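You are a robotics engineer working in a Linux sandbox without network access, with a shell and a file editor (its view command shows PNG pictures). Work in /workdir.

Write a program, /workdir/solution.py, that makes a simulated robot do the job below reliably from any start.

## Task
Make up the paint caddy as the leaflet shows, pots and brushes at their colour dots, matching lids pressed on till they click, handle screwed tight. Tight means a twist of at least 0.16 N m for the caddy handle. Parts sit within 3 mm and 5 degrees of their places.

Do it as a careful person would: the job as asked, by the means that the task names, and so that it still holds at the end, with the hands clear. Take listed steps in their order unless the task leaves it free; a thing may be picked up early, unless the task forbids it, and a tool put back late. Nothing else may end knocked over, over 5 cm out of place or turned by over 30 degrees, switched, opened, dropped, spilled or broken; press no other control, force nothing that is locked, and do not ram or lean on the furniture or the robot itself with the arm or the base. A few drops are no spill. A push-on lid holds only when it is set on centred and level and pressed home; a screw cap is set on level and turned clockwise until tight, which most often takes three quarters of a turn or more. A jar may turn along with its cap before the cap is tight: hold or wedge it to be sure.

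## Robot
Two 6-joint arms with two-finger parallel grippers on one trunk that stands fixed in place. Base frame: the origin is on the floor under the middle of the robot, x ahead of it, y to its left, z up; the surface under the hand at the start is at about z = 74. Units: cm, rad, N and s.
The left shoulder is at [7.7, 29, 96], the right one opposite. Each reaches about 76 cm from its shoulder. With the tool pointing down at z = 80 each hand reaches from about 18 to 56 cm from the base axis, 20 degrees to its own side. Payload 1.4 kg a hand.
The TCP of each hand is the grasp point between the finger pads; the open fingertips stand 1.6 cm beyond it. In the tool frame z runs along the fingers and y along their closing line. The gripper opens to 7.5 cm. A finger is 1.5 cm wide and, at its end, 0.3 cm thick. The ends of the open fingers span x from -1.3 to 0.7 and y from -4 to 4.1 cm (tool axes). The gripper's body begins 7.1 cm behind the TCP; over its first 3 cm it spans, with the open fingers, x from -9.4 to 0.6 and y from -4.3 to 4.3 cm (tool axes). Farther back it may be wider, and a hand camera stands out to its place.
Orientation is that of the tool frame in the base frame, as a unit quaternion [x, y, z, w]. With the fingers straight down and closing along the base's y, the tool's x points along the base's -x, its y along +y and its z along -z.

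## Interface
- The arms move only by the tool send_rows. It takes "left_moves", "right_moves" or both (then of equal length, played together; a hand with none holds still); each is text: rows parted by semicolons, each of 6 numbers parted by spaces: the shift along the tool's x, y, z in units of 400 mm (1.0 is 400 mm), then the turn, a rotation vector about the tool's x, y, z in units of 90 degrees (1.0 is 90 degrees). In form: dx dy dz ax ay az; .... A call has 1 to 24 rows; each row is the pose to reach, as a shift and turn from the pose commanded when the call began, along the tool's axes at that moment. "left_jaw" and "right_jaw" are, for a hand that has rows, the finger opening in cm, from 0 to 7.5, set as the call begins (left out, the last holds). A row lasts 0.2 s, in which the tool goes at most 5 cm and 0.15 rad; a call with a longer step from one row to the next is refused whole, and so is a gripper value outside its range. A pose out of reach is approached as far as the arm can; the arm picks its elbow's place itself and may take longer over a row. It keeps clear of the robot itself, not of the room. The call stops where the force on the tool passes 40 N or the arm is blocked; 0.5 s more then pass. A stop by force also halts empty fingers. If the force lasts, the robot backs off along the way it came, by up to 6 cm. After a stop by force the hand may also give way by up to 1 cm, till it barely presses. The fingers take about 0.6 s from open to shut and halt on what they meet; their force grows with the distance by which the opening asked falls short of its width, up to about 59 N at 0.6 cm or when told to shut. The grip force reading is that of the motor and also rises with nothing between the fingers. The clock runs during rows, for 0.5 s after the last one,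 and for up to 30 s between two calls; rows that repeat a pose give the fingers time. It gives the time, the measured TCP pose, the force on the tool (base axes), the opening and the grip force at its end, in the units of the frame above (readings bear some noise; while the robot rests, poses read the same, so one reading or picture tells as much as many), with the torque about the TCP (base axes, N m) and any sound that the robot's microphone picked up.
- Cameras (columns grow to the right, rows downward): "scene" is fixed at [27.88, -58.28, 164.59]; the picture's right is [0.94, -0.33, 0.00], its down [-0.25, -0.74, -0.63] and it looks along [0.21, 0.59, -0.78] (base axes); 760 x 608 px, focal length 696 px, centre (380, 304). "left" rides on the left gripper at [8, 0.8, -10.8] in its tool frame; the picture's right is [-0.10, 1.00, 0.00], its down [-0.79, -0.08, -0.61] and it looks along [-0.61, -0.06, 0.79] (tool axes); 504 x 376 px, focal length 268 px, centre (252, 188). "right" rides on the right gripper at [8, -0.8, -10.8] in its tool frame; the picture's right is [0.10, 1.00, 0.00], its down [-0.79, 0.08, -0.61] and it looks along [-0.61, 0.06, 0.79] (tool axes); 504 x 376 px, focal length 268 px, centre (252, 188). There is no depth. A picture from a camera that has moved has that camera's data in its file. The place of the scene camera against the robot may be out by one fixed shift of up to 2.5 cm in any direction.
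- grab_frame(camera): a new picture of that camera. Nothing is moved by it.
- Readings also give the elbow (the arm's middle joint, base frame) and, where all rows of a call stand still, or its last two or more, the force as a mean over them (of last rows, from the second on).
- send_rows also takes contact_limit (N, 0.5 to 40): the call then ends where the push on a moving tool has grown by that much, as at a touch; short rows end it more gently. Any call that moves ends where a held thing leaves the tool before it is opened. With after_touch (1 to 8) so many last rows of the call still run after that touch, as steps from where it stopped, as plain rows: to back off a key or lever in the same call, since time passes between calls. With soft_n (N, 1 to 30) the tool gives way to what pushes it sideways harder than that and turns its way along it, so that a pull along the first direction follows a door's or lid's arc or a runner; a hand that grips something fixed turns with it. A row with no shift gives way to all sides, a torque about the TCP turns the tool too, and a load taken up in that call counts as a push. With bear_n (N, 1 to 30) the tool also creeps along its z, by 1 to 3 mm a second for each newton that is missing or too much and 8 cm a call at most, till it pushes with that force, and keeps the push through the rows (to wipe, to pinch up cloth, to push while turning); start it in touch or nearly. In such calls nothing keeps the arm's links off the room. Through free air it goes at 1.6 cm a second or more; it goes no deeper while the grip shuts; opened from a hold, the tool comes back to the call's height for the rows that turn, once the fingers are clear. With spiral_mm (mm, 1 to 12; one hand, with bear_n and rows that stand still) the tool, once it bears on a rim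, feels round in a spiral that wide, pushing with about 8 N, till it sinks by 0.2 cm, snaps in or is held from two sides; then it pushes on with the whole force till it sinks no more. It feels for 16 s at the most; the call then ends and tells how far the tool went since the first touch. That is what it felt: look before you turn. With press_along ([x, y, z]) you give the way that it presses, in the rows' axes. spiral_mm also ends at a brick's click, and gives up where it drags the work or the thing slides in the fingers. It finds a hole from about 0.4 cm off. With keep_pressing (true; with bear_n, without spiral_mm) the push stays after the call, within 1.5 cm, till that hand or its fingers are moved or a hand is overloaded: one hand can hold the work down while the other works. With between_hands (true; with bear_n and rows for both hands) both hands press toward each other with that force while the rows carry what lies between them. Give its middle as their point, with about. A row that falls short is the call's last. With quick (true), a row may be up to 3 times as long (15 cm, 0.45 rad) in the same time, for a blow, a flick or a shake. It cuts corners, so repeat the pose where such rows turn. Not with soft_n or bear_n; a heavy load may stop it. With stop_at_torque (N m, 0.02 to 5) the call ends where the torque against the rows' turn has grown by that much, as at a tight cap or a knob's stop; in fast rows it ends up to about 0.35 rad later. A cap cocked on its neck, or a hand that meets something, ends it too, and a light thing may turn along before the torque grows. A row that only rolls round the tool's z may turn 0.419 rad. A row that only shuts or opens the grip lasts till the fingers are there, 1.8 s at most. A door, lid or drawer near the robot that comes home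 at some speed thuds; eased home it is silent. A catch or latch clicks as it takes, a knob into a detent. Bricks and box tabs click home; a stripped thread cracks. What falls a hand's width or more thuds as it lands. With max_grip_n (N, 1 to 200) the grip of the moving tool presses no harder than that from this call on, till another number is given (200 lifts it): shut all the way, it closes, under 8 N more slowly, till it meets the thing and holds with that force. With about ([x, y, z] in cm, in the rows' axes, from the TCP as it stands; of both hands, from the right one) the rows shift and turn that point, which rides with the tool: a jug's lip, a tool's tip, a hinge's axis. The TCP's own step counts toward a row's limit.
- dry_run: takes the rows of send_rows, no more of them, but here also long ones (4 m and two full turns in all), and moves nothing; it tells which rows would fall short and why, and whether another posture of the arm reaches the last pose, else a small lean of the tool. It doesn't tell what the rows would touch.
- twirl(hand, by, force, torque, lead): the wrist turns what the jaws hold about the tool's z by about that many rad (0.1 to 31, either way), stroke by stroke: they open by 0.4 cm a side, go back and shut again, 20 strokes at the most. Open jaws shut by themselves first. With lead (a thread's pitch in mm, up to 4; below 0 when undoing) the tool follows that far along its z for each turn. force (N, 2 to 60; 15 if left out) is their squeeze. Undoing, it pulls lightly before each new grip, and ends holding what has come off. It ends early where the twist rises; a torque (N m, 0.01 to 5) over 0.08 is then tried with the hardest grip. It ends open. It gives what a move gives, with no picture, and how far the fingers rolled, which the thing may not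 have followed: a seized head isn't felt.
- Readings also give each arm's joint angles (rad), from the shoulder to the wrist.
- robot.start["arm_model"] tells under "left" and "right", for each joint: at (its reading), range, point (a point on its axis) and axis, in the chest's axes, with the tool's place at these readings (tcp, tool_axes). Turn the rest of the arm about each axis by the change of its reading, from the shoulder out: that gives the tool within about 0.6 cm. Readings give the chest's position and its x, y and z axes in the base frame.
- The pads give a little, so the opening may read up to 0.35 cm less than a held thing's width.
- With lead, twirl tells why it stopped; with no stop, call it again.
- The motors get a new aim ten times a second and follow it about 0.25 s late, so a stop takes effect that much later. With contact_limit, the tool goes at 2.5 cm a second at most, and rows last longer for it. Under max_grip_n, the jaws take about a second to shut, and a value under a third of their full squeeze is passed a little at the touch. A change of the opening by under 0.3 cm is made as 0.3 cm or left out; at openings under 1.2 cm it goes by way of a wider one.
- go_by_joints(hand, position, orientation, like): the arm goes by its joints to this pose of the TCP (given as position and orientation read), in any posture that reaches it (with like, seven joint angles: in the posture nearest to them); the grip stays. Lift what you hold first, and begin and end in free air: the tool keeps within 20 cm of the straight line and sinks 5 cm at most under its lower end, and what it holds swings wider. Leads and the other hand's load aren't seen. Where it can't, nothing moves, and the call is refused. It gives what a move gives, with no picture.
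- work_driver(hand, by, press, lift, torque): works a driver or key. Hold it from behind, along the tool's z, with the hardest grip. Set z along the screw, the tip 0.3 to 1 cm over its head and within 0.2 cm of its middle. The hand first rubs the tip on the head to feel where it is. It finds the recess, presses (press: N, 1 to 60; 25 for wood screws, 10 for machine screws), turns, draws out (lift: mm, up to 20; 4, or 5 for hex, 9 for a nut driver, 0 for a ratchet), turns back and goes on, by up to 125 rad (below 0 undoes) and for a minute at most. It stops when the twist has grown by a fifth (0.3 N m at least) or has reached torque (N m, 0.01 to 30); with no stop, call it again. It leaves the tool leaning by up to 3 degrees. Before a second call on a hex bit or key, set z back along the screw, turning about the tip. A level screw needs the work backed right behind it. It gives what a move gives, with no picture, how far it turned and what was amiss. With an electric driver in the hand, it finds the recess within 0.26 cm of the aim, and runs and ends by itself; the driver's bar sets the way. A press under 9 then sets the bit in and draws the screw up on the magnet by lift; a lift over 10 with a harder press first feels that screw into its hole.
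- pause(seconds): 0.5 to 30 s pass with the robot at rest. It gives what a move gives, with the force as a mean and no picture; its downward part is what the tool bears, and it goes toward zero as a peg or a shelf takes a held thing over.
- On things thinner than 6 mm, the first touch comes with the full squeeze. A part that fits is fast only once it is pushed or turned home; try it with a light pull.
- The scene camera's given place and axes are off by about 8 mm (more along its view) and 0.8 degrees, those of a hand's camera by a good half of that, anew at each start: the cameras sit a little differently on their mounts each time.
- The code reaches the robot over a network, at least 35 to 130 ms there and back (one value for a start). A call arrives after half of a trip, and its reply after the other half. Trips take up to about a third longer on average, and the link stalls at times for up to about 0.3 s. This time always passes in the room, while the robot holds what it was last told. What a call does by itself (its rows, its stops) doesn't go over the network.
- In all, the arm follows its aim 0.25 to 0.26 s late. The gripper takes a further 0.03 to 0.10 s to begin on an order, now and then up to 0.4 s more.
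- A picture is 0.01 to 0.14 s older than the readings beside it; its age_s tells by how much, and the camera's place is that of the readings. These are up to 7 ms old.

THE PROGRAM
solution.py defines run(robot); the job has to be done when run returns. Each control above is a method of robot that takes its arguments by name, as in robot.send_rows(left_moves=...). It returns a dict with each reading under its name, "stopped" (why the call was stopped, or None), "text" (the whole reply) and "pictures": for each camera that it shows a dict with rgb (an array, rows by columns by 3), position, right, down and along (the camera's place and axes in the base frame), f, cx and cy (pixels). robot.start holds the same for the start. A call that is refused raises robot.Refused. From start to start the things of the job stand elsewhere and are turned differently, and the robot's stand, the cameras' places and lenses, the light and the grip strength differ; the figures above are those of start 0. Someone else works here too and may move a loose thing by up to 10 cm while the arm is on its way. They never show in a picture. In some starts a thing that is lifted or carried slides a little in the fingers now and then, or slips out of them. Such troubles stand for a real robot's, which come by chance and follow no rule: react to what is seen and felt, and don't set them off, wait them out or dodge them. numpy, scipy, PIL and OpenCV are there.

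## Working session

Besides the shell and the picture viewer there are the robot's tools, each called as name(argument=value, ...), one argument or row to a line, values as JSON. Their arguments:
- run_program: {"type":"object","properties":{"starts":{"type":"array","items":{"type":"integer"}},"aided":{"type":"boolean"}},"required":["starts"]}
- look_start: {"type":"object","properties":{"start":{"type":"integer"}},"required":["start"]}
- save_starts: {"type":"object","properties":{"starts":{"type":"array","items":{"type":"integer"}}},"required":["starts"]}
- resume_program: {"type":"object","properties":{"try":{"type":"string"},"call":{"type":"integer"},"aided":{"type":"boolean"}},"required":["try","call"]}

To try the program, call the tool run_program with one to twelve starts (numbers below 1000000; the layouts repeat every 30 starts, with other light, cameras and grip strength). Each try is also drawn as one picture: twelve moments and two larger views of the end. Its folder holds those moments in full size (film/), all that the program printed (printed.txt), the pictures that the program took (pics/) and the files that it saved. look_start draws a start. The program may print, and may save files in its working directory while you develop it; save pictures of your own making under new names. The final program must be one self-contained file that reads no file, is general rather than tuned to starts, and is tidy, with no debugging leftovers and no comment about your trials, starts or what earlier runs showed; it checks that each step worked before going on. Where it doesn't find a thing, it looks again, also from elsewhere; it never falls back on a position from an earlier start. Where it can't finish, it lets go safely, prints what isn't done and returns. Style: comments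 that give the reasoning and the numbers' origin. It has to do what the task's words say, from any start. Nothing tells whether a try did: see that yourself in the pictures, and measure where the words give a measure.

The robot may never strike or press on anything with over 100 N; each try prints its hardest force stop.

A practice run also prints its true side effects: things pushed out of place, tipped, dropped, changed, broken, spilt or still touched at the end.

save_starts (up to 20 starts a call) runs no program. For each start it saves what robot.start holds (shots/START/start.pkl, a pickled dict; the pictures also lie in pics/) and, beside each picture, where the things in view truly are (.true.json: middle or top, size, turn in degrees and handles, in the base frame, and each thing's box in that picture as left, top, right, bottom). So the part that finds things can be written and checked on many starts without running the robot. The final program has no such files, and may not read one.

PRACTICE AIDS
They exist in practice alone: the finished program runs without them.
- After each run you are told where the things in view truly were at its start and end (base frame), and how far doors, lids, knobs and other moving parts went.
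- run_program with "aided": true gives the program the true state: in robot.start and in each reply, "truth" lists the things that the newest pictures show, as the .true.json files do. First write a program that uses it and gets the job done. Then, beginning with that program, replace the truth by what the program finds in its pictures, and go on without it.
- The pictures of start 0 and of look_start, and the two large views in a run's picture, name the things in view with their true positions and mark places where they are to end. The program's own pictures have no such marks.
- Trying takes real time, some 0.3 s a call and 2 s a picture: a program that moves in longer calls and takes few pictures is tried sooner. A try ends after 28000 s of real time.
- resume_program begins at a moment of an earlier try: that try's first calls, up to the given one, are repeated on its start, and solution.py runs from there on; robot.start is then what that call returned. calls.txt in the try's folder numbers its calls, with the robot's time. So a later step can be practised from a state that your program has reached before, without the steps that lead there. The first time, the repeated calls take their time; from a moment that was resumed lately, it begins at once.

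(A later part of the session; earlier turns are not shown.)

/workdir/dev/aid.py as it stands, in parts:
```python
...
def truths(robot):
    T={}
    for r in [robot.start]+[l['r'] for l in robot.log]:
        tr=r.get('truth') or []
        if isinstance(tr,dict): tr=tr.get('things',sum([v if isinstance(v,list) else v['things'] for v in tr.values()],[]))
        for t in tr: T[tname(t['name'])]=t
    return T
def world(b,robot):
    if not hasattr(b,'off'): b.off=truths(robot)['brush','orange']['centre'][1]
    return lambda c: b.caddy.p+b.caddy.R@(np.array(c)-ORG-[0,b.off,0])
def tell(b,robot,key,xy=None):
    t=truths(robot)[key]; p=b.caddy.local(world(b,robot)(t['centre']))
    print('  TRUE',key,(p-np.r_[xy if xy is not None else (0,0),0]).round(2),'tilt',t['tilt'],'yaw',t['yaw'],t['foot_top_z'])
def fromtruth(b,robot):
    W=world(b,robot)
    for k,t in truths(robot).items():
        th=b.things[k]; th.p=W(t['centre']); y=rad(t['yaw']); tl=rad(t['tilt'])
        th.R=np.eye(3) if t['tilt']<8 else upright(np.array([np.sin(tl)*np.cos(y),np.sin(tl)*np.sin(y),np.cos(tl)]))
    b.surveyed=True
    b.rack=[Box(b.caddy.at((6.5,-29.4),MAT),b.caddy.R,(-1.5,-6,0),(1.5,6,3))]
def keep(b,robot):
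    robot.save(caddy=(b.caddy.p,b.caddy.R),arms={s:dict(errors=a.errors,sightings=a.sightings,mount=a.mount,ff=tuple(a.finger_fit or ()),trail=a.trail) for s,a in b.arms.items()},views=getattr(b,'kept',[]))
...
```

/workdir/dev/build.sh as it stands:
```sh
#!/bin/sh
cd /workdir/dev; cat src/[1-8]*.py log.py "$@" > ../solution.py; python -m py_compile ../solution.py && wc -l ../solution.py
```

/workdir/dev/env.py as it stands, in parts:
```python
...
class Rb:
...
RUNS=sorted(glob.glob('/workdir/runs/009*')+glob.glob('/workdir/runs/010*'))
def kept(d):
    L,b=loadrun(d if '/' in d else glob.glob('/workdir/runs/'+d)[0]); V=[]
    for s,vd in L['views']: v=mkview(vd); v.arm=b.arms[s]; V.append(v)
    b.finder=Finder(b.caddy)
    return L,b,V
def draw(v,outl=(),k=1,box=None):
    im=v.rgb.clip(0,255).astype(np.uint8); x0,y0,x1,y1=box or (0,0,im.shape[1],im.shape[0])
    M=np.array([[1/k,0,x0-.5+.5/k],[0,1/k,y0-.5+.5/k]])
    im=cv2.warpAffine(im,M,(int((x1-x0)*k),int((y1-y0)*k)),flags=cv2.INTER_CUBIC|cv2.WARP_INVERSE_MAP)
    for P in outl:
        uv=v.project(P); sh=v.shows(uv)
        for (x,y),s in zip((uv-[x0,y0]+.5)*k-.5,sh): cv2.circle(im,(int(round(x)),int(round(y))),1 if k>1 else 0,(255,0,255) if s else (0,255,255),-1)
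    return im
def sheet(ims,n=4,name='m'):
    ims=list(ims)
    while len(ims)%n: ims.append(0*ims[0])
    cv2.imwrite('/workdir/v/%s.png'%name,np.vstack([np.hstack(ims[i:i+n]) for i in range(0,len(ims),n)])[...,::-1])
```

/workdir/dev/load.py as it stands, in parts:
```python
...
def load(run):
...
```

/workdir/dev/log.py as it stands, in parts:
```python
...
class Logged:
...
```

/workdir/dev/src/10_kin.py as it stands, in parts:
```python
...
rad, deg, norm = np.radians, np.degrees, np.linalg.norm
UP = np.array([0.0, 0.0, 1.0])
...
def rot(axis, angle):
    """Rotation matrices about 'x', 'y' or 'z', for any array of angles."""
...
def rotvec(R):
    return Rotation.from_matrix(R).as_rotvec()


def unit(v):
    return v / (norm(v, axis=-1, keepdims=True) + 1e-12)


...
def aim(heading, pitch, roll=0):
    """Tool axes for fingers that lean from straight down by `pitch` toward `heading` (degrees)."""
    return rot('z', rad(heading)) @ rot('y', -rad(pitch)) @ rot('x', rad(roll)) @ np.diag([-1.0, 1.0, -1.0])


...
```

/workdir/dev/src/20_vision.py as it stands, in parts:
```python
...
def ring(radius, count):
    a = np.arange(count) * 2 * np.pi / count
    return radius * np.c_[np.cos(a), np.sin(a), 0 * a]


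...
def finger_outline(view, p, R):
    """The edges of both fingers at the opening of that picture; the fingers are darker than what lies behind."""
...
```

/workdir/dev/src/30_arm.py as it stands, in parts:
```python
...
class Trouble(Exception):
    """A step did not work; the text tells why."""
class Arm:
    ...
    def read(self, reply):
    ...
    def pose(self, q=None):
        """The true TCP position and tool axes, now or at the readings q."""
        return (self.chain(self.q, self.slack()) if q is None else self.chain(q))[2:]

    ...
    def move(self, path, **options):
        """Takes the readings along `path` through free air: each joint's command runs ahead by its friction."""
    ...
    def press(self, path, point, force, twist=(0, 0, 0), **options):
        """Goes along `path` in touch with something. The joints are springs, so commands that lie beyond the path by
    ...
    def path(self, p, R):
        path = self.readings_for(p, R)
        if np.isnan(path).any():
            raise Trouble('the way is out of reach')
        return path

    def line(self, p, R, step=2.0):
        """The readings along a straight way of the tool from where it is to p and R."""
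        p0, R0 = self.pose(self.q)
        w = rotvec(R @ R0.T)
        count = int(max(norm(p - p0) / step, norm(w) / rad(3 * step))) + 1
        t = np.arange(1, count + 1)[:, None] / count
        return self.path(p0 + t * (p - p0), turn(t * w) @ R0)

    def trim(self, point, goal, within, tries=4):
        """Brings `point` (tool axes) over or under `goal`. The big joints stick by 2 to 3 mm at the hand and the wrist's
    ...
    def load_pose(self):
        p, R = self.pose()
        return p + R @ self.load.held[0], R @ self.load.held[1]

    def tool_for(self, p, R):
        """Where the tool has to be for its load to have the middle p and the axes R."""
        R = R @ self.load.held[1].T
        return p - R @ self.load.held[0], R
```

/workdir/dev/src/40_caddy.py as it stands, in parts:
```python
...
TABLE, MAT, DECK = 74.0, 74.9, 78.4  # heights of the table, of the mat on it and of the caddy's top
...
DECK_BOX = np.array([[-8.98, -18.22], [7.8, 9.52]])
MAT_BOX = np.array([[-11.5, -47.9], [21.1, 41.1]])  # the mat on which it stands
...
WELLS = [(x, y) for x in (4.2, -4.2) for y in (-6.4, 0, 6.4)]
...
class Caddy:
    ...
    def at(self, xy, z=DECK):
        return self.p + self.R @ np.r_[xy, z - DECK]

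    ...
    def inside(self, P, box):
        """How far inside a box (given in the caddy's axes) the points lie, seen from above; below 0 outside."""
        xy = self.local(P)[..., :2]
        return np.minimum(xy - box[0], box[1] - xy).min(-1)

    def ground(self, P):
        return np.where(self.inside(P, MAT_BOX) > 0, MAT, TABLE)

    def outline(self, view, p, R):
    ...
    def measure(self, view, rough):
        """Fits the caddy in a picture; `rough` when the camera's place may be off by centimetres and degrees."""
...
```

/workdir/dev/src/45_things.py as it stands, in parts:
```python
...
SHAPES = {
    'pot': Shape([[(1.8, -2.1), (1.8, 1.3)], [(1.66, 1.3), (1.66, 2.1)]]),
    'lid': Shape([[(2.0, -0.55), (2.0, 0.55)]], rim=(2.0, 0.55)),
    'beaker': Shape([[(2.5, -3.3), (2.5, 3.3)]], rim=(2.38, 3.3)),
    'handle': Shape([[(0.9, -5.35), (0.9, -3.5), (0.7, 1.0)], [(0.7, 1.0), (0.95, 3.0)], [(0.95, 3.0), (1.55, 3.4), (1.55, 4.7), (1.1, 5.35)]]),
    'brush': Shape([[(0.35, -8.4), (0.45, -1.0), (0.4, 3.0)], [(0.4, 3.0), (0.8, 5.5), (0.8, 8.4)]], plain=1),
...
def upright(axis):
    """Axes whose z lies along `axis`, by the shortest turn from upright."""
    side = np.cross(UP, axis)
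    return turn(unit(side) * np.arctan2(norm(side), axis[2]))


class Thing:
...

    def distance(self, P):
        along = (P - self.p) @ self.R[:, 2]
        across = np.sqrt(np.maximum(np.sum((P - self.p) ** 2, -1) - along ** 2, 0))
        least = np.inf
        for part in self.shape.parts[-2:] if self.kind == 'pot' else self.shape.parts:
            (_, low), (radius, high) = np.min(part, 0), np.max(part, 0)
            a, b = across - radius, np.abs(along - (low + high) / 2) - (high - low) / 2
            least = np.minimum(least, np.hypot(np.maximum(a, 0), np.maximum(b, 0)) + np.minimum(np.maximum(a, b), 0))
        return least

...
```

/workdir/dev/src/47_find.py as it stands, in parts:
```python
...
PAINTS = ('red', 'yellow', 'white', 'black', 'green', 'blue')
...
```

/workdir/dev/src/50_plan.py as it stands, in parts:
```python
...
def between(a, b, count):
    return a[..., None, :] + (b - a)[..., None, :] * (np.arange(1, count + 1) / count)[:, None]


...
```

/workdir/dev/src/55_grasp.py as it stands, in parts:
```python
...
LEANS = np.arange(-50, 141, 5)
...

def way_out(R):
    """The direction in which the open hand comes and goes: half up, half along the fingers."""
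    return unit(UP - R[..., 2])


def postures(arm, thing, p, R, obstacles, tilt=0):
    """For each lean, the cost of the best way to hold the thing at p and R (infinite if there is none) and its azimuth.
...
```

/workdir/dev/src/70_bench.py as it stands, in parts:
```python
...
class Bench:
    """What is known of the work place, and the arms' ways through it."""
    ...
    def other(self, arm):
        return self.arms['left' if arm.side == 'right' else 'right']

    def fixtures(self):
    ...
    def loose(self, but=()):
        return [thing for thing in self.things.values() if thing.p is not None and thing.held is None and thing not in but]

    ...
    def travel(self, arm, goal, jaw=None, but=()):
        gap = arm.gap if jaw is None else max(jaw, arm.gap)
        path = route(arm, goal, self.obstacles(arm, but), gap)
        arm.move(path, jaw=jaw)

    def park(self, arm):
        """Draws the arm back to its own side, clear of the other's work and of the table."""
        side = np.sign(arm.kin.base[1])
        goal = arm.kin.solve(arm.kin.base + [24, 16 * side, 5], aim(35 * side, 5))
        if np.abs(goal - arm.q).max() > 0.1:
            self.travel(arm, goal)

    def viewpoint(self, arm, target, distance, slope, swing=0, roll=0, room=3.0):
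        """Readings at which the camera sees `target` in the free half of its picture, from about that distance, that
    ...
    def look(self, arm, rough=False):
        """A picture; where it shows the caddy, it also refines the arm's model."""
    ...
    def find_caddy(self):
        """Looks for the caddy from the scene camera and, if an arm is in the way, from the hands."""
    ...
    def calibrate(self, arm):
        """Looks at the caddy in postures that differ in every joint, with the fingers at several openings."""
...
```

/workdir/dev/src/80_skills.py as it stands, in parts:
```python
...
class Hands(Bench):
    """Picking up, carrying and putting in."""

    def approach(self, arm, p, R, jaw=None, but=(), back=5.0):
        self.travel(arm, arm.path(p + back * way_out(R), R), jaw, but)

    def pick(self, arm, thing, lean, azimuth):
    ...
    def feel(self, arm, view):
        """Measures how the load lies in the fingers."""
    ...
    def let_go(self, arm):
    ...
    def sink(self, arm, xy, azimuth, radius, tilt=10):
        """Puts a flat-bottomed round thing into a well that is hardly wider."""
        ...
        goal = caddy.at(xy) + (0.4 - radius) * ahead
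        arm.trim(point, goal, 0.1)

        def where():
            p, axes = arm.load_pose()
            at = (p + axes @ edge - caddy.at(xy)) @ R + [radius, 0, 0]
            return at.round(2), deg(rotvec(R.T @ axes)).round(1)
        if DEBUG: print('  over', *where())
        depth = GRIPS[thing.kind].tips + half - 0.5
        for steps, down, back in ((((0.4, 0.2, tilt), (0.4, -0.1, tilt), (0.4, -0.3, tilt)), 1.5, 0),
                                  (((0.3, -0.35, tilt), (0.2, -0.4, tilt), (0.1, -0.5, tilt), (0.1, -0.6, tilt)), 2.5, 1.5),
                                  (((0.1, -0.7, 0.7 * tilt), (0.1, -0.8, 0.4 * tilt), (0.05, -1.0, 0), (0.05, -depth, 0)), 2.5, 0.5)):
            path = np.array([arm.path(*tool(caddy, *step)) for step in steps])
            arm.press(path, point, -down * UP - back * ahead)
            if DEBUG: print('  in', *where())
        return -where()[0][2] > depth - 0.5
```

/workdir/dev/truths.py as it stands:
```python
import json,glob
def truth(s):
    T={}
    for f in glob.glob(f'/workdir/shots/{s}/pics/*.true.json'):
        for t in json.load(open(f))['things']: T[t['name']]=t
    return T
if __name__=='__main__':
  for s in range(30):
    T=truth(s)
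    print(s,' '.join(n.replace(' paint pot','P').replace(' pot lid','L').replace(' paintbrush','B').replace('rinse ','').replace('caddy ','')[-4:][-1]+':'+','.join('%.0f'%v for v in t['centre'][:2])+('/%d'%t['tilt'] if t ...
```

View /workdir/v/m.png

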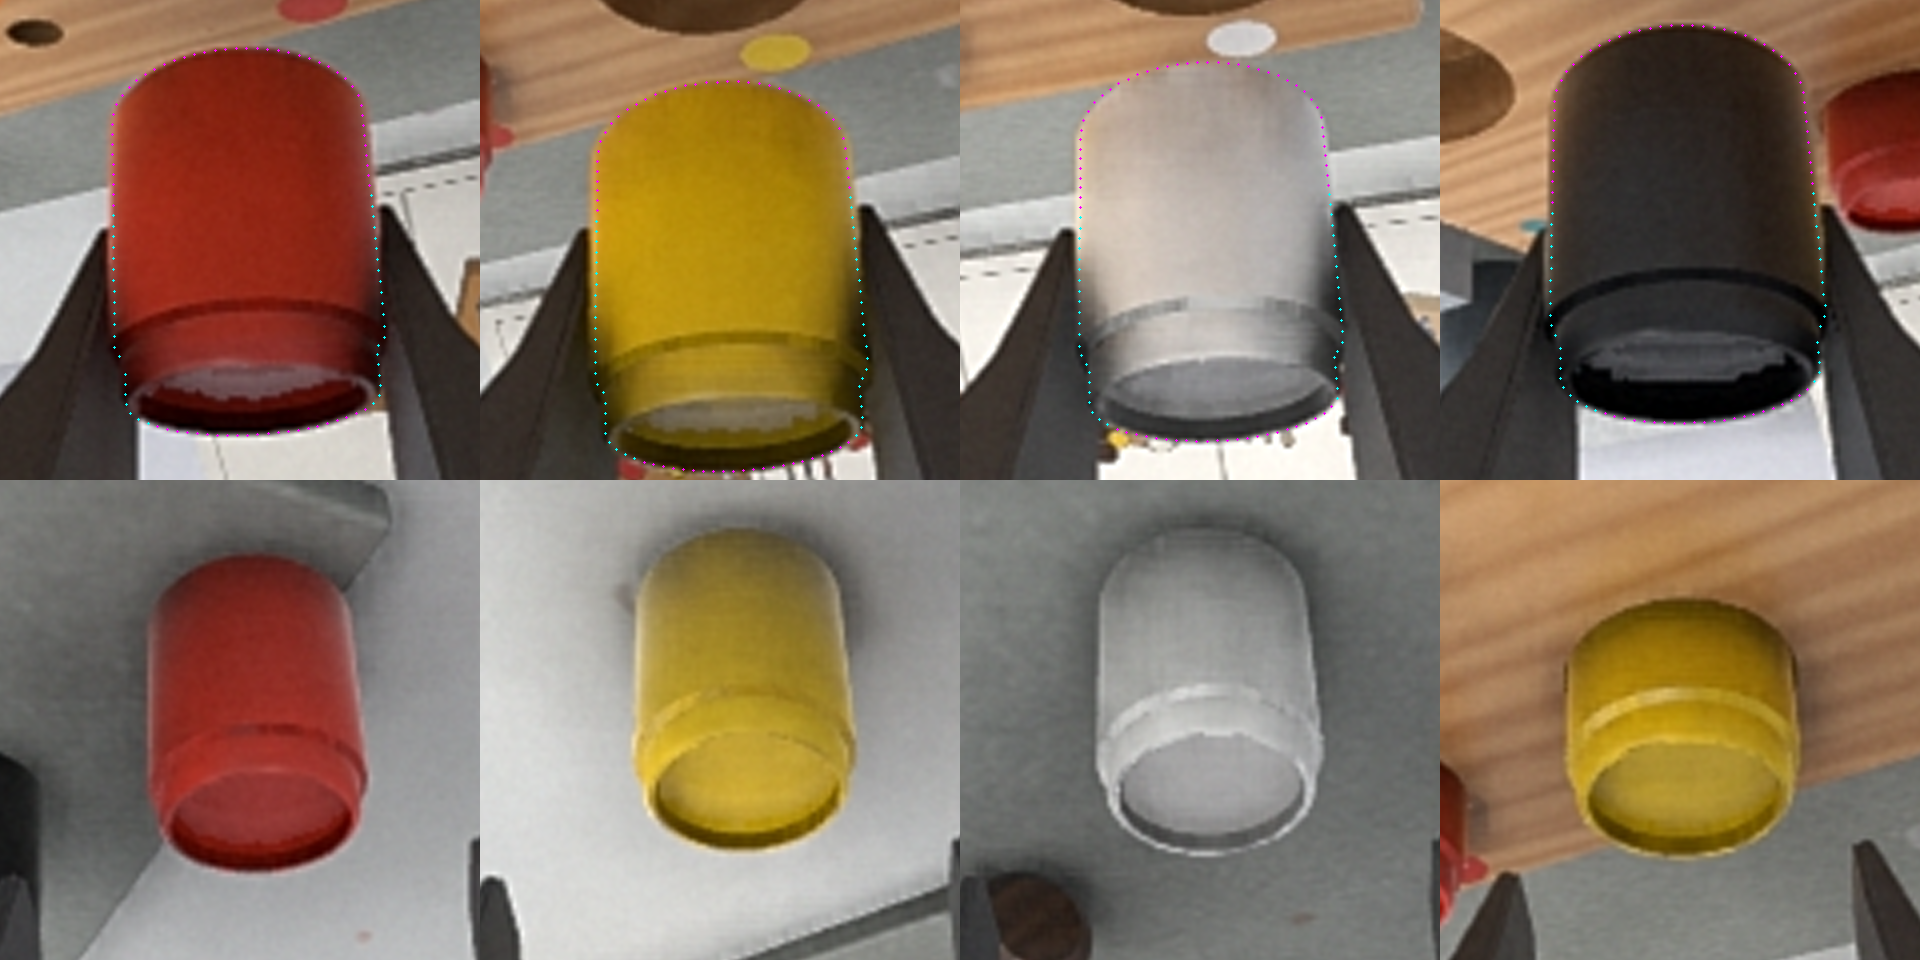

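```bash
cd /workdir/dev && python - <<'E'
s=open('src/55_grasp.py').read()
a=s.index("LEANS ="); b=s.index("def way_out")
s=s[:a]+'''LEANS = np.arange(-60, 241, 5)
AZIMUTHS = np.arange(0, 360, 10)
Grip = collections.namedtuple('Grip', 'pad height width force lean lift')
# The thing's axis passes through the point `pad` (tool axes) at `height` over its middle. Then its width (cm), the
# squeeze (N), the lean that suits it best and how far it is lifted at first (cm).
GRIPS = {
    'pot': Grip((0.1, 0, 0.8), 0.7, 3.6, 35, 20, 5),
    'lid': Grip((0.3, 0, 1.25), 0.03, 4.0, 30, 20, 4),
    'beaker': Grip((0.1, 0, 0.7), 1.9, 5.0, 25, 35, 5),
    'brush': Grip((0.1, 0, 0.7), 0.0, 0.9, 50, 65, 6),
    'handle': Grip((0.1, 0, 0.7), 4.2, 3.1, 45, 50, 4),
}
OPENING = 1.6  # how much wider than the thing the fingers come down


def in_hand(thing, lean):
    """The thing's middle and axes in tool axes, for any array of leans."""
    grip = GRIPS[thing.kind]
    R = np.swapaxes(aim(0, lean), -1, -2)
    return grip.pad - grip.height * R[..., 2], R


'''+s[b:]
s+='''

Hop = collections.namedtuple('Hop', 'arm lean start end p R last')  # `start` and `end` are azimuths
REGRASP = 3.0  # the cost of setting a thing down on the way


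def plan(arms, thing, goal, tilt, obstacles, rests):
    """The first hop of the cheapest way to the pose `goal`; rests() gives the poses where it may be set down between."""
    liking = ((LEANS - GRIPS[thing.kind].lean) / 30) ** 2  # for the last hop, which has to be exact
    stops = [(thing.p, thing.R), goal]
    tables = [[postures(arm, thing, *stops[i], obstacles, (0, tilt)[i]) for arm in arms] for i in (0, 1)]
    for more in (None, rests):
        if more:
            stops += more()
            tables += [[postures(arm, thing, *stop, obstacles) for arm in arms] for stop in stops[2:]]
        cost = np.array([[table[0] for table in row] for row in tables])
        cost[1] += liking
        hops = (cost[:, None] + cost[None]).reshape(len(stops), len(stops), -1)
        left = np.where(np.arange(len(stops)) == 1, 0, np.inf)  # the cost from each stop to the goal
        steps = hops.min(-1) + REGRASP + 0.02 * norm(np.array([s[0] for s in stops])[:, None] - [s[0] for s in stops], axis=-1)
        for _ in range(3):
            left = np.minimum(left, (steps + left).min(1))
        total = (steps[0] + left)[1:]
        if total.min() < 2 * REGRASP + 1.5 or more and np.isfinite(total.min()):
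            stop = total.argmin() + 1
            side, i = np.unravel_index(hops[0, stop].argmin(), cost[0].shape)
            if DEBUG: print(thing.name, 'plan %.1f' % total.min(), arms[side].side, LEANS[i], tables[0][side][1][i], tables[stop][side][1][i], stop == 1 or stops[stop][0].round(0))
            return Hop(arms[side], LEANS[i], tables[0][side][1][i], tables[stop][side][1][i], *stops[stop], stop == 1)
    raise Trouble('no way to take the %s' % thing.name)
'''
open('src/55_grasp.py','w').write(s)
s=open('src/80_skills.py').read()
s=s.replace("        depth = GRIPS[thing.kind].tips + half - 0.5\n","        depth = 1.4\n")
s=s.replace('''    def approach(self''','''    def rests(self, thing):
        """Poses on free, flat ground where the thing can be set down to be taken anew."""
        caddy, size = self.caddy, thing.size
        P = np.stack(np.meshgrid(np.arange(27, 54, 4.0), np.arange(-45, 56, 4.0), [0.0]), -1).reshape(-1, 3)
        P[:, 2] = caddy.ground(P)
        others = [o for o in self.fixtures() + self.loose([thing]) if not getattr(o, 'ground', False)]
        room = np.min([o.distance(P + UP) for o in others] + [-caddy.inside(P, DECK_BOX), np.abs(caddy.inside(P, MAT_BOX)) + 1.5], 0)
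        spots = []
        for p in P[np.argsort(-room)][:np.sum(room > size + 2)]:
            if all(norm(p - spot) > 9 for spot in spots):
                spots.append(p)
        poses = []
        if thing.kind in ('pot', 'lid', 'beaker'):
            poses += [(p + thing.shape.half * UP, np.eye(3)) for p in spots]
        if thing.R[2, 2] < 0.7 or not poses:
            poses += [(p + height * UP, R) for p in spots for height, R in thing.lying(12)]
        return poses

    def set_down(self, arm, p, R, azimuth):
        R = R @ rot('z', rad(azimuth))
        self.travel(arm, arm.path(*arm.tool_for(p + 3 * UP, R)))
        self.feel(arm, self.look(arm))
        arm.move(arm.line(*arm.tool_for(p + 0.5 * UP, R)))
        arm.press(arm.line(*arm.tool_for(p - 0.1 * UP, R), 0.3), arm.load.held[0], -1.5 * UP)
        if DEBUG: print('  down', (arm.load_pose()[0] - p).round(2))
        self.let_go(arm)

    def approach(self''')
s+='''
    def cap(self, arm, xy, azimuth, offset=(0, 0), tilt=0):
        lid = arm.load
        R = self.caddy.R @ rot('z', rad(azimuth))
        seat = 80.25

        def tool(caddy, height, lean=0):
            return arm.tool_for(caddy.at(xy, seat + height) + R @ np.r_[offset, 0], R @ rot('y', rad(lean)))
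        self.travel(arm, arm.path(*tool(self.caddy, 3.0)))
        view = self.look(arm)
        self.feel(arm, view)
        caddy, point = view.caddy, lid.held[0]

        def where():
            p, axes = arm.load_pose()
            return ((p - caddy.at(xy, seat)) @ R).round(2), deg(rotvec(R.T @ axes)).round(1), np.round(arm.reply[arm.side + '_force'])
        arm.move(arm.line(*tool(caddy, 1.2, tilt)))
        arm.trim(point, caddy.at(xy) + R @ np.r_[offset, 0], 0.06)
        if DEBUG: print('  over', *where()); self.look(arm); tell(self, self.robot, ('lid', lid.colour), xy)
        for force, heights in ((1, (0.9, 0.6, 0.3)), (3, (0.3, 0.2)), (7, (0.1,)), (12, (0,)), (18, (0,)), (24, (0,)), (30, (0,))):
            arm.heard = ''
            arm.press(np.array([arm.path(*tool(caddy, h, tilt)) for h in heights + heights[-1:]]), point, -force * UP)
            sound = [l for l in arm.heard.split('\\n') if not l.startswith(('left', 'right', 'chest', 'clock'))]
            if DEBUG: print('  on', force, *where(), sound or '')
            if 'click' in arm.heard:
                break
'''
open('src/80_skills.py','w').write(s)
s=open('src/45_things.py').read()
s=s.replace('''    def distance(self, P):''','''    def lying(self, count):
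        """The height of its middle and its axes when it lies on its side, for so many directions."""
        rise = 0.065 if self.kind == 'handle' else 0  # it lies on its knob and its foot
        height = {'handle': 1.27, 'brush': 0.45}.get(self.kind, self.shape.radius)
        return [(height, upright(unit(axis + rise * UP))) for axis in ring(1, count)]

    def distance(self, P):''')
open('src/45_things.py','w').write(s)
E
cat >> aid.py <<'E'
def retruth(b,robot,th):
    t=truths(robot)[th.kind,th.colour]; th.p=world(b,robot)(t['centre']); y=rad(t['yaw']); tl=rad(t['tilt'])
    if t['tilt']<8: th.R=np.eye(3)
    elif t['tilt']<45:
        away=min((b.caddy.R@v for v in ring(1,4)),key=lambda v:b.caddy.inside(th.p+v,MAT_BOX)); th.R=upright(np.cos(tl)*UP+np.sin(tl)*away)
def bring(b,robot,th,goal,tilt):
    for _ in range(5):
        retruth(b,robot,th)
        h=plan(list(b.arms.values()),th,goal,tilt,b.fixtures()+b.loose([th]),lambda:b.rests(th))
        b.park(b.other(h.arm))
        R=th.R@aim(h.start,h.lean); b.approach(h.arm,th.p,R,7.0); b.look(h.arm); p=th.p.copy(); retruth(b,robot,th)
        if norm(p-th.p)>1: print('  MOVED',th.p-p); continue
        b.pick(h.arm,th,h.lean,h.start)
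        if h.last: return h
        b.set_down(h.arm,h.p,h.R,h.end); b.look(h.arm)
def setup(b,robot):
    b.find_caddy()
    for s in ('right','left'): b.calibrate(b.arms[s])
    a=b.arms['left']; b.travel(a,b.viewpoint(a,b.caddy.at((-8,28),MAT),42,20)); b.look(a)
    b.travel(a,b.viewpoint(a,b.caddy.at((8,24),MAT),34,40)); b.look(a)
    a=b.arms['right']; b.travel(a,b.viewpoint(a,b.caddy.at((-10,-30),MAT),42,20)); b.look(a)
    fromtruth(b,robot)
E
cat > expC.py <<'E'

DEBUG=1
def run(robot):
    global DEBUG
    np.set_printoptions(precision=2,suppress=True,linewidth=200)
    robot=Logged(robot); b=Hands(robot)
    try:
        setup(b,robot); DEBUG=0
        for c,xy in zip(PAINTS,WELLS):
            th=b.things['pot',c]
            h=bring(b,robot,th,(b.caddy.at(xy,DECK+.8),b.caddy.R),10); a=h.arm
            b.sink(a,xy,h.end,1.86)
            b.let_go(a); th.p=b.caddy.at(xy,DECK); th.R=np.eye(3)
        DEBUG=1
        for c,xy,o in zip(PAINTS,WELLS,((0,0),(0,0),(.1,0),(0,.15),(.25,0),(0,.3))):
            th=b.things['lid',c]
            h=bring(b,robot,th,(b.caddy.at(xy,80.25),b.caddy.R),0); a=h.arm
            b.cap(a,xy,h.end,o)
            b.let_go(a); b.look(a); tell(b,robot,('lid',c),xy); th.p=b.caddy.at(xy,80.25); th.R=np.eye(3)
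    finally: keep(b,robot)
E
./build.sh aid.py expC.py
```

```text
1478 ../solution.py
```

run_program(
  starts=[0],
  aided=true,
)

```text
start 0: the program crashed; ended at 256 s after 202 calls; force stops 0; side effects: caddy lid red is still touched; picture: runs/012_start0/film.png
truly, at the start (base frame, cm): white paint pot middle [50.2, 37.4, 77.0], turned -49.0 degrees; yellow paint pot middle [33.0, 27.7, 76.1], turned -119.0 degrees; red paint pot middle [46.6, 51.7, 77.0], turned 37.0 degrees; blue paint pot middle [55.9, 28.6, 77.0], turned -81.0 degrees; green paint pot middle [27.5, 39.2, 76.1], turned -1.0 degrees; black paint pot middle [53.5, 48.0, 77.0], turned 158.0 degrees; orange paintbrush middle [61.2, -16.0, 83.3], turned -90.0 degrees; purple paintbrush middle [61.2, -12.0, 83.3], turned -90.0 degrees; teal paintbrush middle [61.2, -20.0, 83.3], turned -90.0 degrees; rinse beaker middle [68.0, -13.8, 78.2], turned 75.0 degrees; white pot lid middle [42.9, -23.3, 75.2], turned -19.0 degrees; yellow pot lid middle [54.2, -12.0, 75.4], turned -90.0 degrees; red pot lid middle [49.8, -34.0, 75.4], turned -170.0 degrees; blue pot lid middle [54.2, -28.0, 75.4], turned -90.0 degrees; green pot lid middle [33.1, -15.9, 74.5], turned -22.0 degrees; black pot lid middle [54.2, -20.0, 75.4], turned -90.0 degrees
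truly, at the end (base frame, cm): white paint pot middle [58.9, 19.7, 78.4], turned -70.0 degrees; yellow paint pot middle [58.9, 13.3, 78.4], turned -103.0 degrees; red paint pot middle [59.0, 7.0, 78.4], turned -13.0 degrees; blue paint pot middle [50.7, 19.8, 79.1], turned -97.0 degrees; green paint pot middle [50.8, 13.4, 79.2], turned -82.0 degrees; black paint pot middle [51.0, 6.5, 79.5], turned 111.0 degrees; orange paintbrush middle [61.2, -16.0, 83.3], turned -90.0 degrees; purple paintbrush middle [61.2, -12.0, 83.3], turned -90.0 degrees; teal paintbrush middle [61.2, -20.0, 83.3], turned -90.0 degrees; rinse beaker middle [68.0, -13.8, 78.2], turned 75.0 degrees; white pot lid middle [42.9, -23.3, 75.2], turned -19.0 degrees; yellow pot lid middle [54.2, -12.0, 75.4], turned -90.0 degrees; red pot lid middle [60.7, 8.1, 81.2], turned -128.0 degrees; blue pot lid middle [54.2, -28.0, 75.4], turned -90.0 degrees; green pot lid middle [33.1, -15.9, 74.5], turned -22.0 degrees; black pot lid middle [54.2, -20.0, 75.4], turned -90.0 degrees
red lid plan 5.2 right 40 0 40 True
  pre 18 96 [ 0.24 -0.05  0.04] rating 0.16
  at [0.33 0.03 0.54]
  gap 3.8 27.6
  held 25 99 [ 0.66  0.18 -0.5 ] [-0.2  4.8  0.1]
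  held 25 101 [ 0.4  -0.02 -0.75] [-1.5  1.6  1.2]
  over [ 0.11 -0.05  1.56] [ 0.5 -0.8  0.6] [ 4.  4. -0.]
  TRUE ('lid', 'red') [2.  1.3 4.5] tilt 9 yaw -128.0 [81.9, 83.8]
  on 1 [-0.32 -0.08  0.19] [0.4 0.6 0. ] [-9. -7. -0.] 
  on 3 [-0.21 -0.04  0.06] [0.4 0.6 0.1] [-2. -0.  4.] 
  on 7 [-0.26 -0.   -0.21] [0.5 0.7 0.1] [-6. -5.  7.] 
Traceback (most recent call last):
  File "solution.py", line 1476, in run
    b.cap(a,xy,h.end,o)
    ~~~~~^^^^^^^^^^^^^^
  File "solution.py", line 1388, in cap
    arm.press(np.array([arm.path(*tool(caddy, h, tilt)) for h in heights + heights[-1:]]), point, -force * UP)
    ~~~~~~~~~^^^^^^^^^^^^^^^^^^^^^^^^^^^^^^^^^^^^^^^^^^^^^^^^^^^^^^^^^^^^^^^^^^^^^^^^^^^^^^^^^^^^^^^^^^^^^^^^^
  File "solution.py", line 488, in press
    self.send(path + give + self.lead(steps / rad(0.1) + 0.5 * np.clip(give / self.TRAIL[0], -1, 1)), **options)
    ~~~~~~~~~^^^^^^^^^^^^^^^^^^^^^^^^^^^^^^^^^^^^^^^^^^^^^^^^^^^^^^^^^^^^^^^^^^^^^^^^^^^^^^^^^^^^^^^^^^^^^^^^^^^
  File "solution.py", line 445, in send
    raise Trouble('the %s arm was stopped: %s' % (self.side, why))
<run_path>.Trouble: the right arm was stopped: stopped in row 2 (right hand): the arm was blocked; the commanded pose is now the measured one
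```

```bash
cd /workdir/dev; cat ../runs/012_start0/printed.txt | head -70
```

```text
red lid plan 5.2 right 40 0 40 True
  pre 18 96 [ 0.24 -0.05  0.04] rating 0.16
  at [0.33 0.03 0.54]
  gap 3.8 27.6
  held 25 99 [ 0.66  0.18 -0.5 ] [-0.2  4.8  0.1]
  held 25 101 [ 0.4  -0.02 -0.75] [-1.5  1.6  1.2]
  over [ 0.11 -0.05  1.56] [ 0.5 -0.8  0.6] [ 4.  4. -0.]
  TRUE ('lid', 'red') [2.  1.3 4.5] tilt 9 yaw -128.0 [81.9, 83.8]
  on 1 [-0.32 -0.08  0.19] [0.4 0.6 0. ] [-9. -7. -0.] 
  on 3 [-0.21 -0.04  0.06] [0.4 0.6 0.1] [-2. -0.  4.] 
  on 7 [-0.26 -0.   -0.21] [0.5 0.7 0.1] [-6. -5.  7.] 
Traceback (most recent call last):
  File "solution.py", line 1476, in run
    b.cap(a,xy,h.end,o)
    ~~~~~^^^^^^^^^^^^^^
  File "solution.py", line 1388, in cap
    arm.press(np.array([arm.path(*tool(caddy, h, tilt)) for h in heights + heights[-1:]]), point, -force * UP)
    ~~~~~~~~~^^^^^^^^^^^^^^^^^^^^^^^^^^^^^^^^^^^^^^^^^^^^^^^^^^^^^^^^^^^^^^^^^^^^^^^^^^^^^^^^^^^^^^^^^^^^^^^^^
  File "solution.py", line 488, in press
    self.send(path + give + self.lead(steps / rad(0.1) + 0.5 * np.clip(give / self.TRAIL[0], -1, 1)), **options)
    ~~~~~~~~~^^^^^^^^^^^^^^^^^^^^^^^^^^^^^^^^^^^^^^^^^^^^^^^^^^^^^^^^^^^^^^^^^^^^^^^^^^^^^^^^^^^^^^^^^^^^^^^^^^^
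  File "solution.py", line 445, in send
    raise Trouble('the %s arm was stopped: %s' % (self.side, why))
<run_path>.Trouble: the right arm was stopped: stopped in row 2 (right hand): the arm was blocked; the commanded pose is now the measured one
```

View /workdir/runs/012_start0/film.png

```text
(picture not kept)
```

```bash
cd /workdir/dev && cat > t17.py <<'E'
from env import *
L,b,V=kept(sys.argv[1]); ims=[]; print(len(V))
for i in eval(sys.argv[2]):
    v=V[i];o=[b.caddy.outline(v,b.caddy.p,b.caddy.R)[0]]
    for (k,c),(p,R) in v.things.items():
        if p is not None and (p-v.p)@v.R[:,2]>5: o.append(SHAPES[k].outline(v,p,R)[0])
    im=draw(v,o); cv2.putText(im,'%d %s'%(i,v.arm.side),(4,14),0,.5,(255,0,0)); ims.append(im)
sheet(ims)
E
python t17.py 012_start0 "[5,14,-19,-15,-14,-11,-7,-5,-4,-3,-2,-1]"
```

```text
44
```

View /workdir/v/m.png

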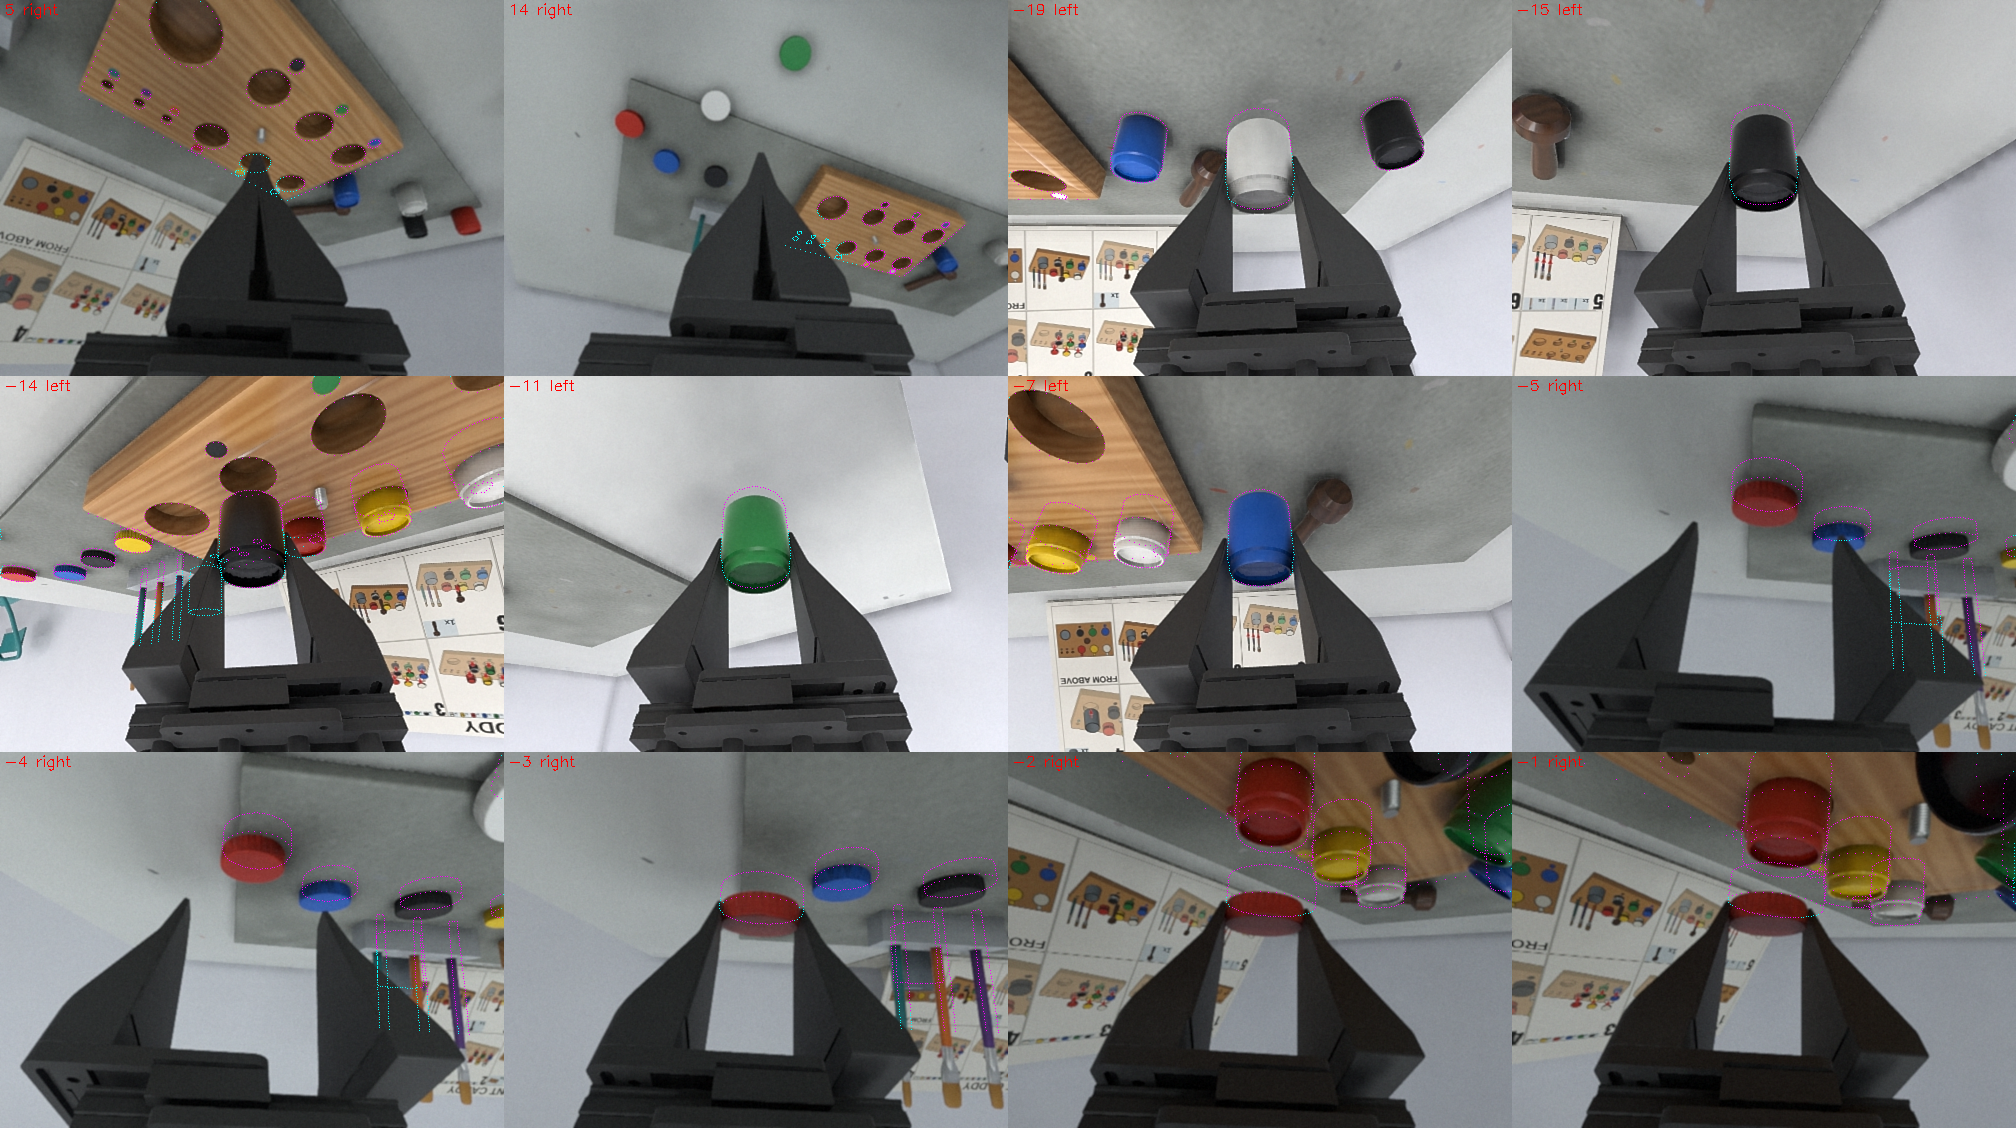

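```bash
cd /workdir/dev && cat > t18.py <<'E'
from env import *
L,b,V=kept(sys.argv[1])
for s,a in b.arms.items():
    x=a.errors
    if not a.sightings: continue
    print(s,len(a.sightings),'off',deg(x[:6]),'sag',deg(x[6:12]),'play',deg(x[12:18]),'gain',deg(x[18:24]),'\n  base',x[24:27],deg(x[27:29]),'mount',x[29:32],deg(x[32:35]))
    f=a.finger_fit; print('  fingers',f.p,deg(rotvec(f.R)),f.matched,f.visible)
    a.calibrate(); print('  z',a.misfit[:35].round(1)); print(a.misfit[35:].reshape(-1,6).round(1))
for i,v in enumerate(V[:15]):
    f=b.caddy.measure(v,False); print(i,v.arm.side,deg(v.state[0]).round(0),f.matched,f.visible,f.p-b.caddy.p,deg(rotvec(f.R@b.caddy.R.T)))
E
python t18.py 012_start0
```

```text
left 16 off [ 0.36 -0.49  0.57  1.66  1.36 -2.95] sag [ 0.    0.06  0.14  0.2  -0.07 -0.  ] play [-0.13 -0.14 -0.12  0.03 -0.12 -0.03] gain [ 0.27  0.18  0.11 -0.04  0.06  0.25] 
  base [ 0.08 -2.52 -0.03] [ 0.16 -0.93] mount [ 0.32 -0.   -0.12] [0.18 0.2  0.1 ]
  fingers [-0.36  0.05  0.1 ] [-0.12 -0.05 -0.09] 348 480
  z [ 0.1 -0.5  1.9  0.2  0.5 -1.2 -0.  -0.2 -2.1  0.3 -0.1  0.   0.3 -0.1 -1.2  0.8  0.  -0.2  1.3  0.6  0.4 -0.8  0.1  0.1  0.  -0.6 -0.1  0.5 -0.3  0.6 -0.  -0.2  0.5  0.5  0.3]
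[[-0.1  0.   0.2  0.5  0.6  0.1]
 [-0.5  0.1  0.6 -0.9  0.  -0.1]
 [ 0.6 -1.5 -0.2 -1.1 -0.3 -0.5]
 [-0.1  0.5  1.3  0.5  0.5 -0.3]
 [ 0.7 -0.4 -0.1 -0.5 -0.5  0. ]
 [ 0.1  0.7 -1.2  1.4  0.2 -1.7]
 [ 0.4 -0.2 -0.5 -0.1 -0.6  0.6]
 [-1.2 -0.3 -0.4  0.4  0.1  0.6]
 [-0.5 -1.7 -0.1  0.9  0.3 -0.3]
 [-0.1  0.6 -0.4 -0.1 -0.4  1.2]
 [-0.7  0.7 -0.   0.4  0.4 -0.8]
 [ 0.1  0.7  0.8 -0.1 -0.9 -0.3]
 [ 0.4 -0.5 -1.2 -0.1 -0.4 -0.8]
 [ 0.7  0.3  0.2 -1.2 -0.   0.4]
 [-0.7  1.   0.1 -0.4  0.1  0.6]
 [-1.2 -0.5  0.2 -0.  -0.6  0. ]
 [ 0.2  0.1  0.6  0.6  1.7  0.4]]
right 6 off [ 0.05  0.4  -2.09  5.26 -1.18 -3.23] sag [-0.    0.07  0.35  0.37 -0.03  0.  ] play [-0.13 -0.18 -0.03  0.03 -0.12 -0.01] gain [-0.38  0.1  -0.45  0.29  0.03  0.05] 
  base [ 0.99 -3.13 -0.14] [ 0.01 -0.66] mount [-0.72 -0.24  0.76] [ 0.06  0.31 -0.31]
  fingers [ 0.66  0.21 -0.82] [-0.1  -0.61  0.32] 339 480
  z [ 0.   0.4 -0.3  1.7 -0.5 -1.3 -0.   0.1 -0.7  0.9 -0.1  0.   0.4 -1.1  1.1  0.6  0.   0.1 -1.9  0.3 -1.5 -0.   0.1 -0.4  0.2 -0.8 -0.4  0.   0.6 -1.4 -0.5  1.5  0.2  0.8 -0.8]
[[-0.   0.  -0.2 -0.5 -1.5  0. ]
 [-1.4 -1.3 -0.8  1.  -1.4 -0. ]
 [ 9.   7.2  5.9 -1.8  0.2  1.4]
 [ 0.9  0.2  1.  -0.8  0.7  0.3]
 [-1.   0.3 -1.2 -1.6  0.5  0.1]
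 [-2.5 -1.  -1.5  1.  -0.5 -1.2]
 [ 0.3 -1.2 -0.8  2.3 -0.6 -0.6]]
0 right [36. 36. 51. 76. -1. -1.] 313 349 [-0.   -0.    0.01] [-0.02 -0.02  0.  ]
1 right [ 33.  49.  38.  73.  -7. -10.] 308 343 [0.27 0.22 0.26] [ 0.32 -0.42 -0.05]
2 right [48. 30. 91. 25. 15. -6.] 278 299 [-0.03  0.02  0.04] [-0.02  0.01  0.01]
3 right [48. 42. 51. 61. 12. 36.] 367 411 [-0.11 -0.02 -0.27] [-0.3   0.05 -0.06]
4 right [ 28.  -1. 122.  19. -16.   8.] 86 329 [-0.61 -0.02  0.96] [ 1.92 -0.03  0.54]
5 right [41. 48. 52. 52.  2.  6.] 297 325 [-0.13 -0.07 -0.21] [-0.06  0.16 -0.05]
6 left [-26.  33.  53.  84.   1.   1.] 402 402 [ 0. -0. -0.] [-0.   -0.01 -0.  ]
7 left [-32.  39.  49.  83.  -9. -26.] 365 366 [-0.   -0.   -0.01] [-0.    0.02 -0.02]
8 left [-13.  13. 115.  21.  16.  -3.] 373 384 [-0.   -0.    0.01] [0.03 0.   0.03]
9 left [-10.  45.  46.  81.  17.  45.] 382 382 [ 0.02 -0.04 -0.03] [-0.06 -0.06 -0.02]
10 left [-37. -21. 136.  28. -18.   7.] 337 343 [ 0.01  0.06 -0.06] [ 0.03  0.07 -0.06]
11 left [-24.  46.  54.  69.  -1.   6.] 337 337 [-0.01 -0.03 -0.06] [-0.02 -0.07  0.06]
12 left [17. 25. 79. 75. -2.  8.] 208 211 [-0.07 -0.03 -0.03] [ 0.06  0.19 -0.06]
13 left [ 8. 38. 66. 60. -0.  7.] 136 137 [-0.01 -0.14 -0.1 ] [ 0.12 -0.07 -0.05]
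14 right [19. 14. 80. 81.  1.  7.] 255 288 [ 0.02 -0.15 -0.01] [ 0.21  0.11 -0.13]
```

```bash
cd /workdir/dev && cat > t19.py <<'E'
from env import *
for d in RUNS+['/workdir/runs/012_start0']:
    L=pickle.load(open(d+'/log.pkl','rb')); b=Bench(Rb(L['start'])); out=[]
    for l in L['log']:
        if l['call']=='grab_frame':
            c=l['kw']['camera']
            if c=='scene': continue
            a=b.arms[c]; p,R=a.kin.pose(a.q); pic=l['r']['pictures'][c]
            out.append(norm(p+R@a.mount[0]-pic['position']))
        else:
            for a in b.arms.values(): a.read(l['r'])
    print(d[-11:],'moved %.2f %.2f'%(np.median(out),max(out)),*['%s %s %d |'%(s,np.r_[A['ff'][0],deg(rotvec(A['ff'][1]))],A['ff'][3]) for s,A in L['arms'].items()])
E
python t19.py; cat > t20.py <<'E'
from env import *
L,b,V=kept('012_start0'); ims=[]
for i in (0,1,3,4,-3,-4,6,7):
    v=V[i]; a=v.arm; v.hidden*=0; o=[finger_outline(v,*v.tool)[0],b.caddy.outline(v,b.caddy.p,b.caddy.R)[0]]
    im=draw(v,o,1); ims.append(im)
sheet(ims)
E
python t20.py
```

```text
/009_start0 moved 0.09 0.25 left [-0.37  0.05  0.12 -0.12 -0.06 -0.05] 357 | right [ 0.66  0.21 -0.82 -0.1  -0.63  0.29] 335 |
/009_start2 moved 0.10 0.33 left [ 0.02  0.51 -0.2  -0.27  0.09 -0.36] 359 | right [-0.23  0.34  0.03  0.15 -0.1  -0.15] 349 |
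010_start10 moved 0.08 0.14 left [-0.2  -0.07  0.11  0.33 -0.09  0.17] 343 | right [-1.   -0.16  0.58  0.36 -0.18 -0.54] 346 |
010_start13 moved 0.09 0.27 left [-0.18 -0.28  0.22 -0.01  0.11 -0.04] 348 | right [-0.5   0.08  0.51  0.09 -0.13 -0.33] 342 |
010_start20 moved 0.09 0.17 left [ 0.21  0.55 -0.95 -0.52 -0.04  0.05] 346 | right [ 0.02  0.21 -0.34  0.05  0.06 -0.37] 346 |
010_start22 moved 0.09 0.22 left [-0.8  -0.68  0.21  0.34  0.34  0.52] 343 | right [-0.28  0.2  -0.42 -0.11 -0.18 -0.13] 342 |
010_start23 moved 0.08 0.19 left [-0.48  0.01 -0.19 -0.03 -0.26  0.1 ] 357 | right [-0.12 -0.3  -0.22 -0.63  0.08  0.  ] 344 |
010_start25 moved 0.08 0.37 left [-0.06  0.2   0.3   0.03 -0.14  0.15] 341 | right [-0.4  -0.05 -0.16 -0.17 -0.13 -0.15] 344 |
010_start27 moved 0.09 0.31 left [ 0.43 -0.16 -0.6  -0.03 -0.04  0.35] 345 | right [ 0.05  0.09  0.44 -0.02 -0.06 -0.12] 352 |
010_start28 moved 0.06 0.17 left [-0.15  0.4  -0.02 -0.44 -0.13 -0.31] 352 | right [ 0.13 -0.09 -0.14  0.    0.45 -0.37] 358 |
010_start29 moved 0.11 0.25 left [-0.94 -0.13  0.8   0.12  0.01  0.32] 346 | right [ 0.47 -0.13 -0.4  -0.18  0.63 -0.11] 355 |
/010_start3 moved 0.06 0.19 left [ 0.35  0.03 -0.88  0.33  0.19 -0.03] 342 | right [-0.02 -0.21 -0.42  0.24 -0.55  0.06] 338 |
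/010_start4 moved 0.07 0.25 left [-0.09  0.1  -0.44  0.38 -0.36  0.03] 353 | right [-0.06  0.65 -0.13 -0.77 -0.06 -0.28] 343 |
/010_start8 moved 0.07 0.20 left [ 0.39 -0.16 -0.53  0.36 -0.3   0.19] 351 | right [ 0.05  0.   -0.75  0.01 -0.19 -0.38] 347 |
/012_start0 moved 0.10 0.28 left [-0.36  0.05  0.1  -0.12 -0.05 -0.09] 348 | right [ 0.66  0.21 -0.82 -0.1  -0.61  0.32] 339 |
```

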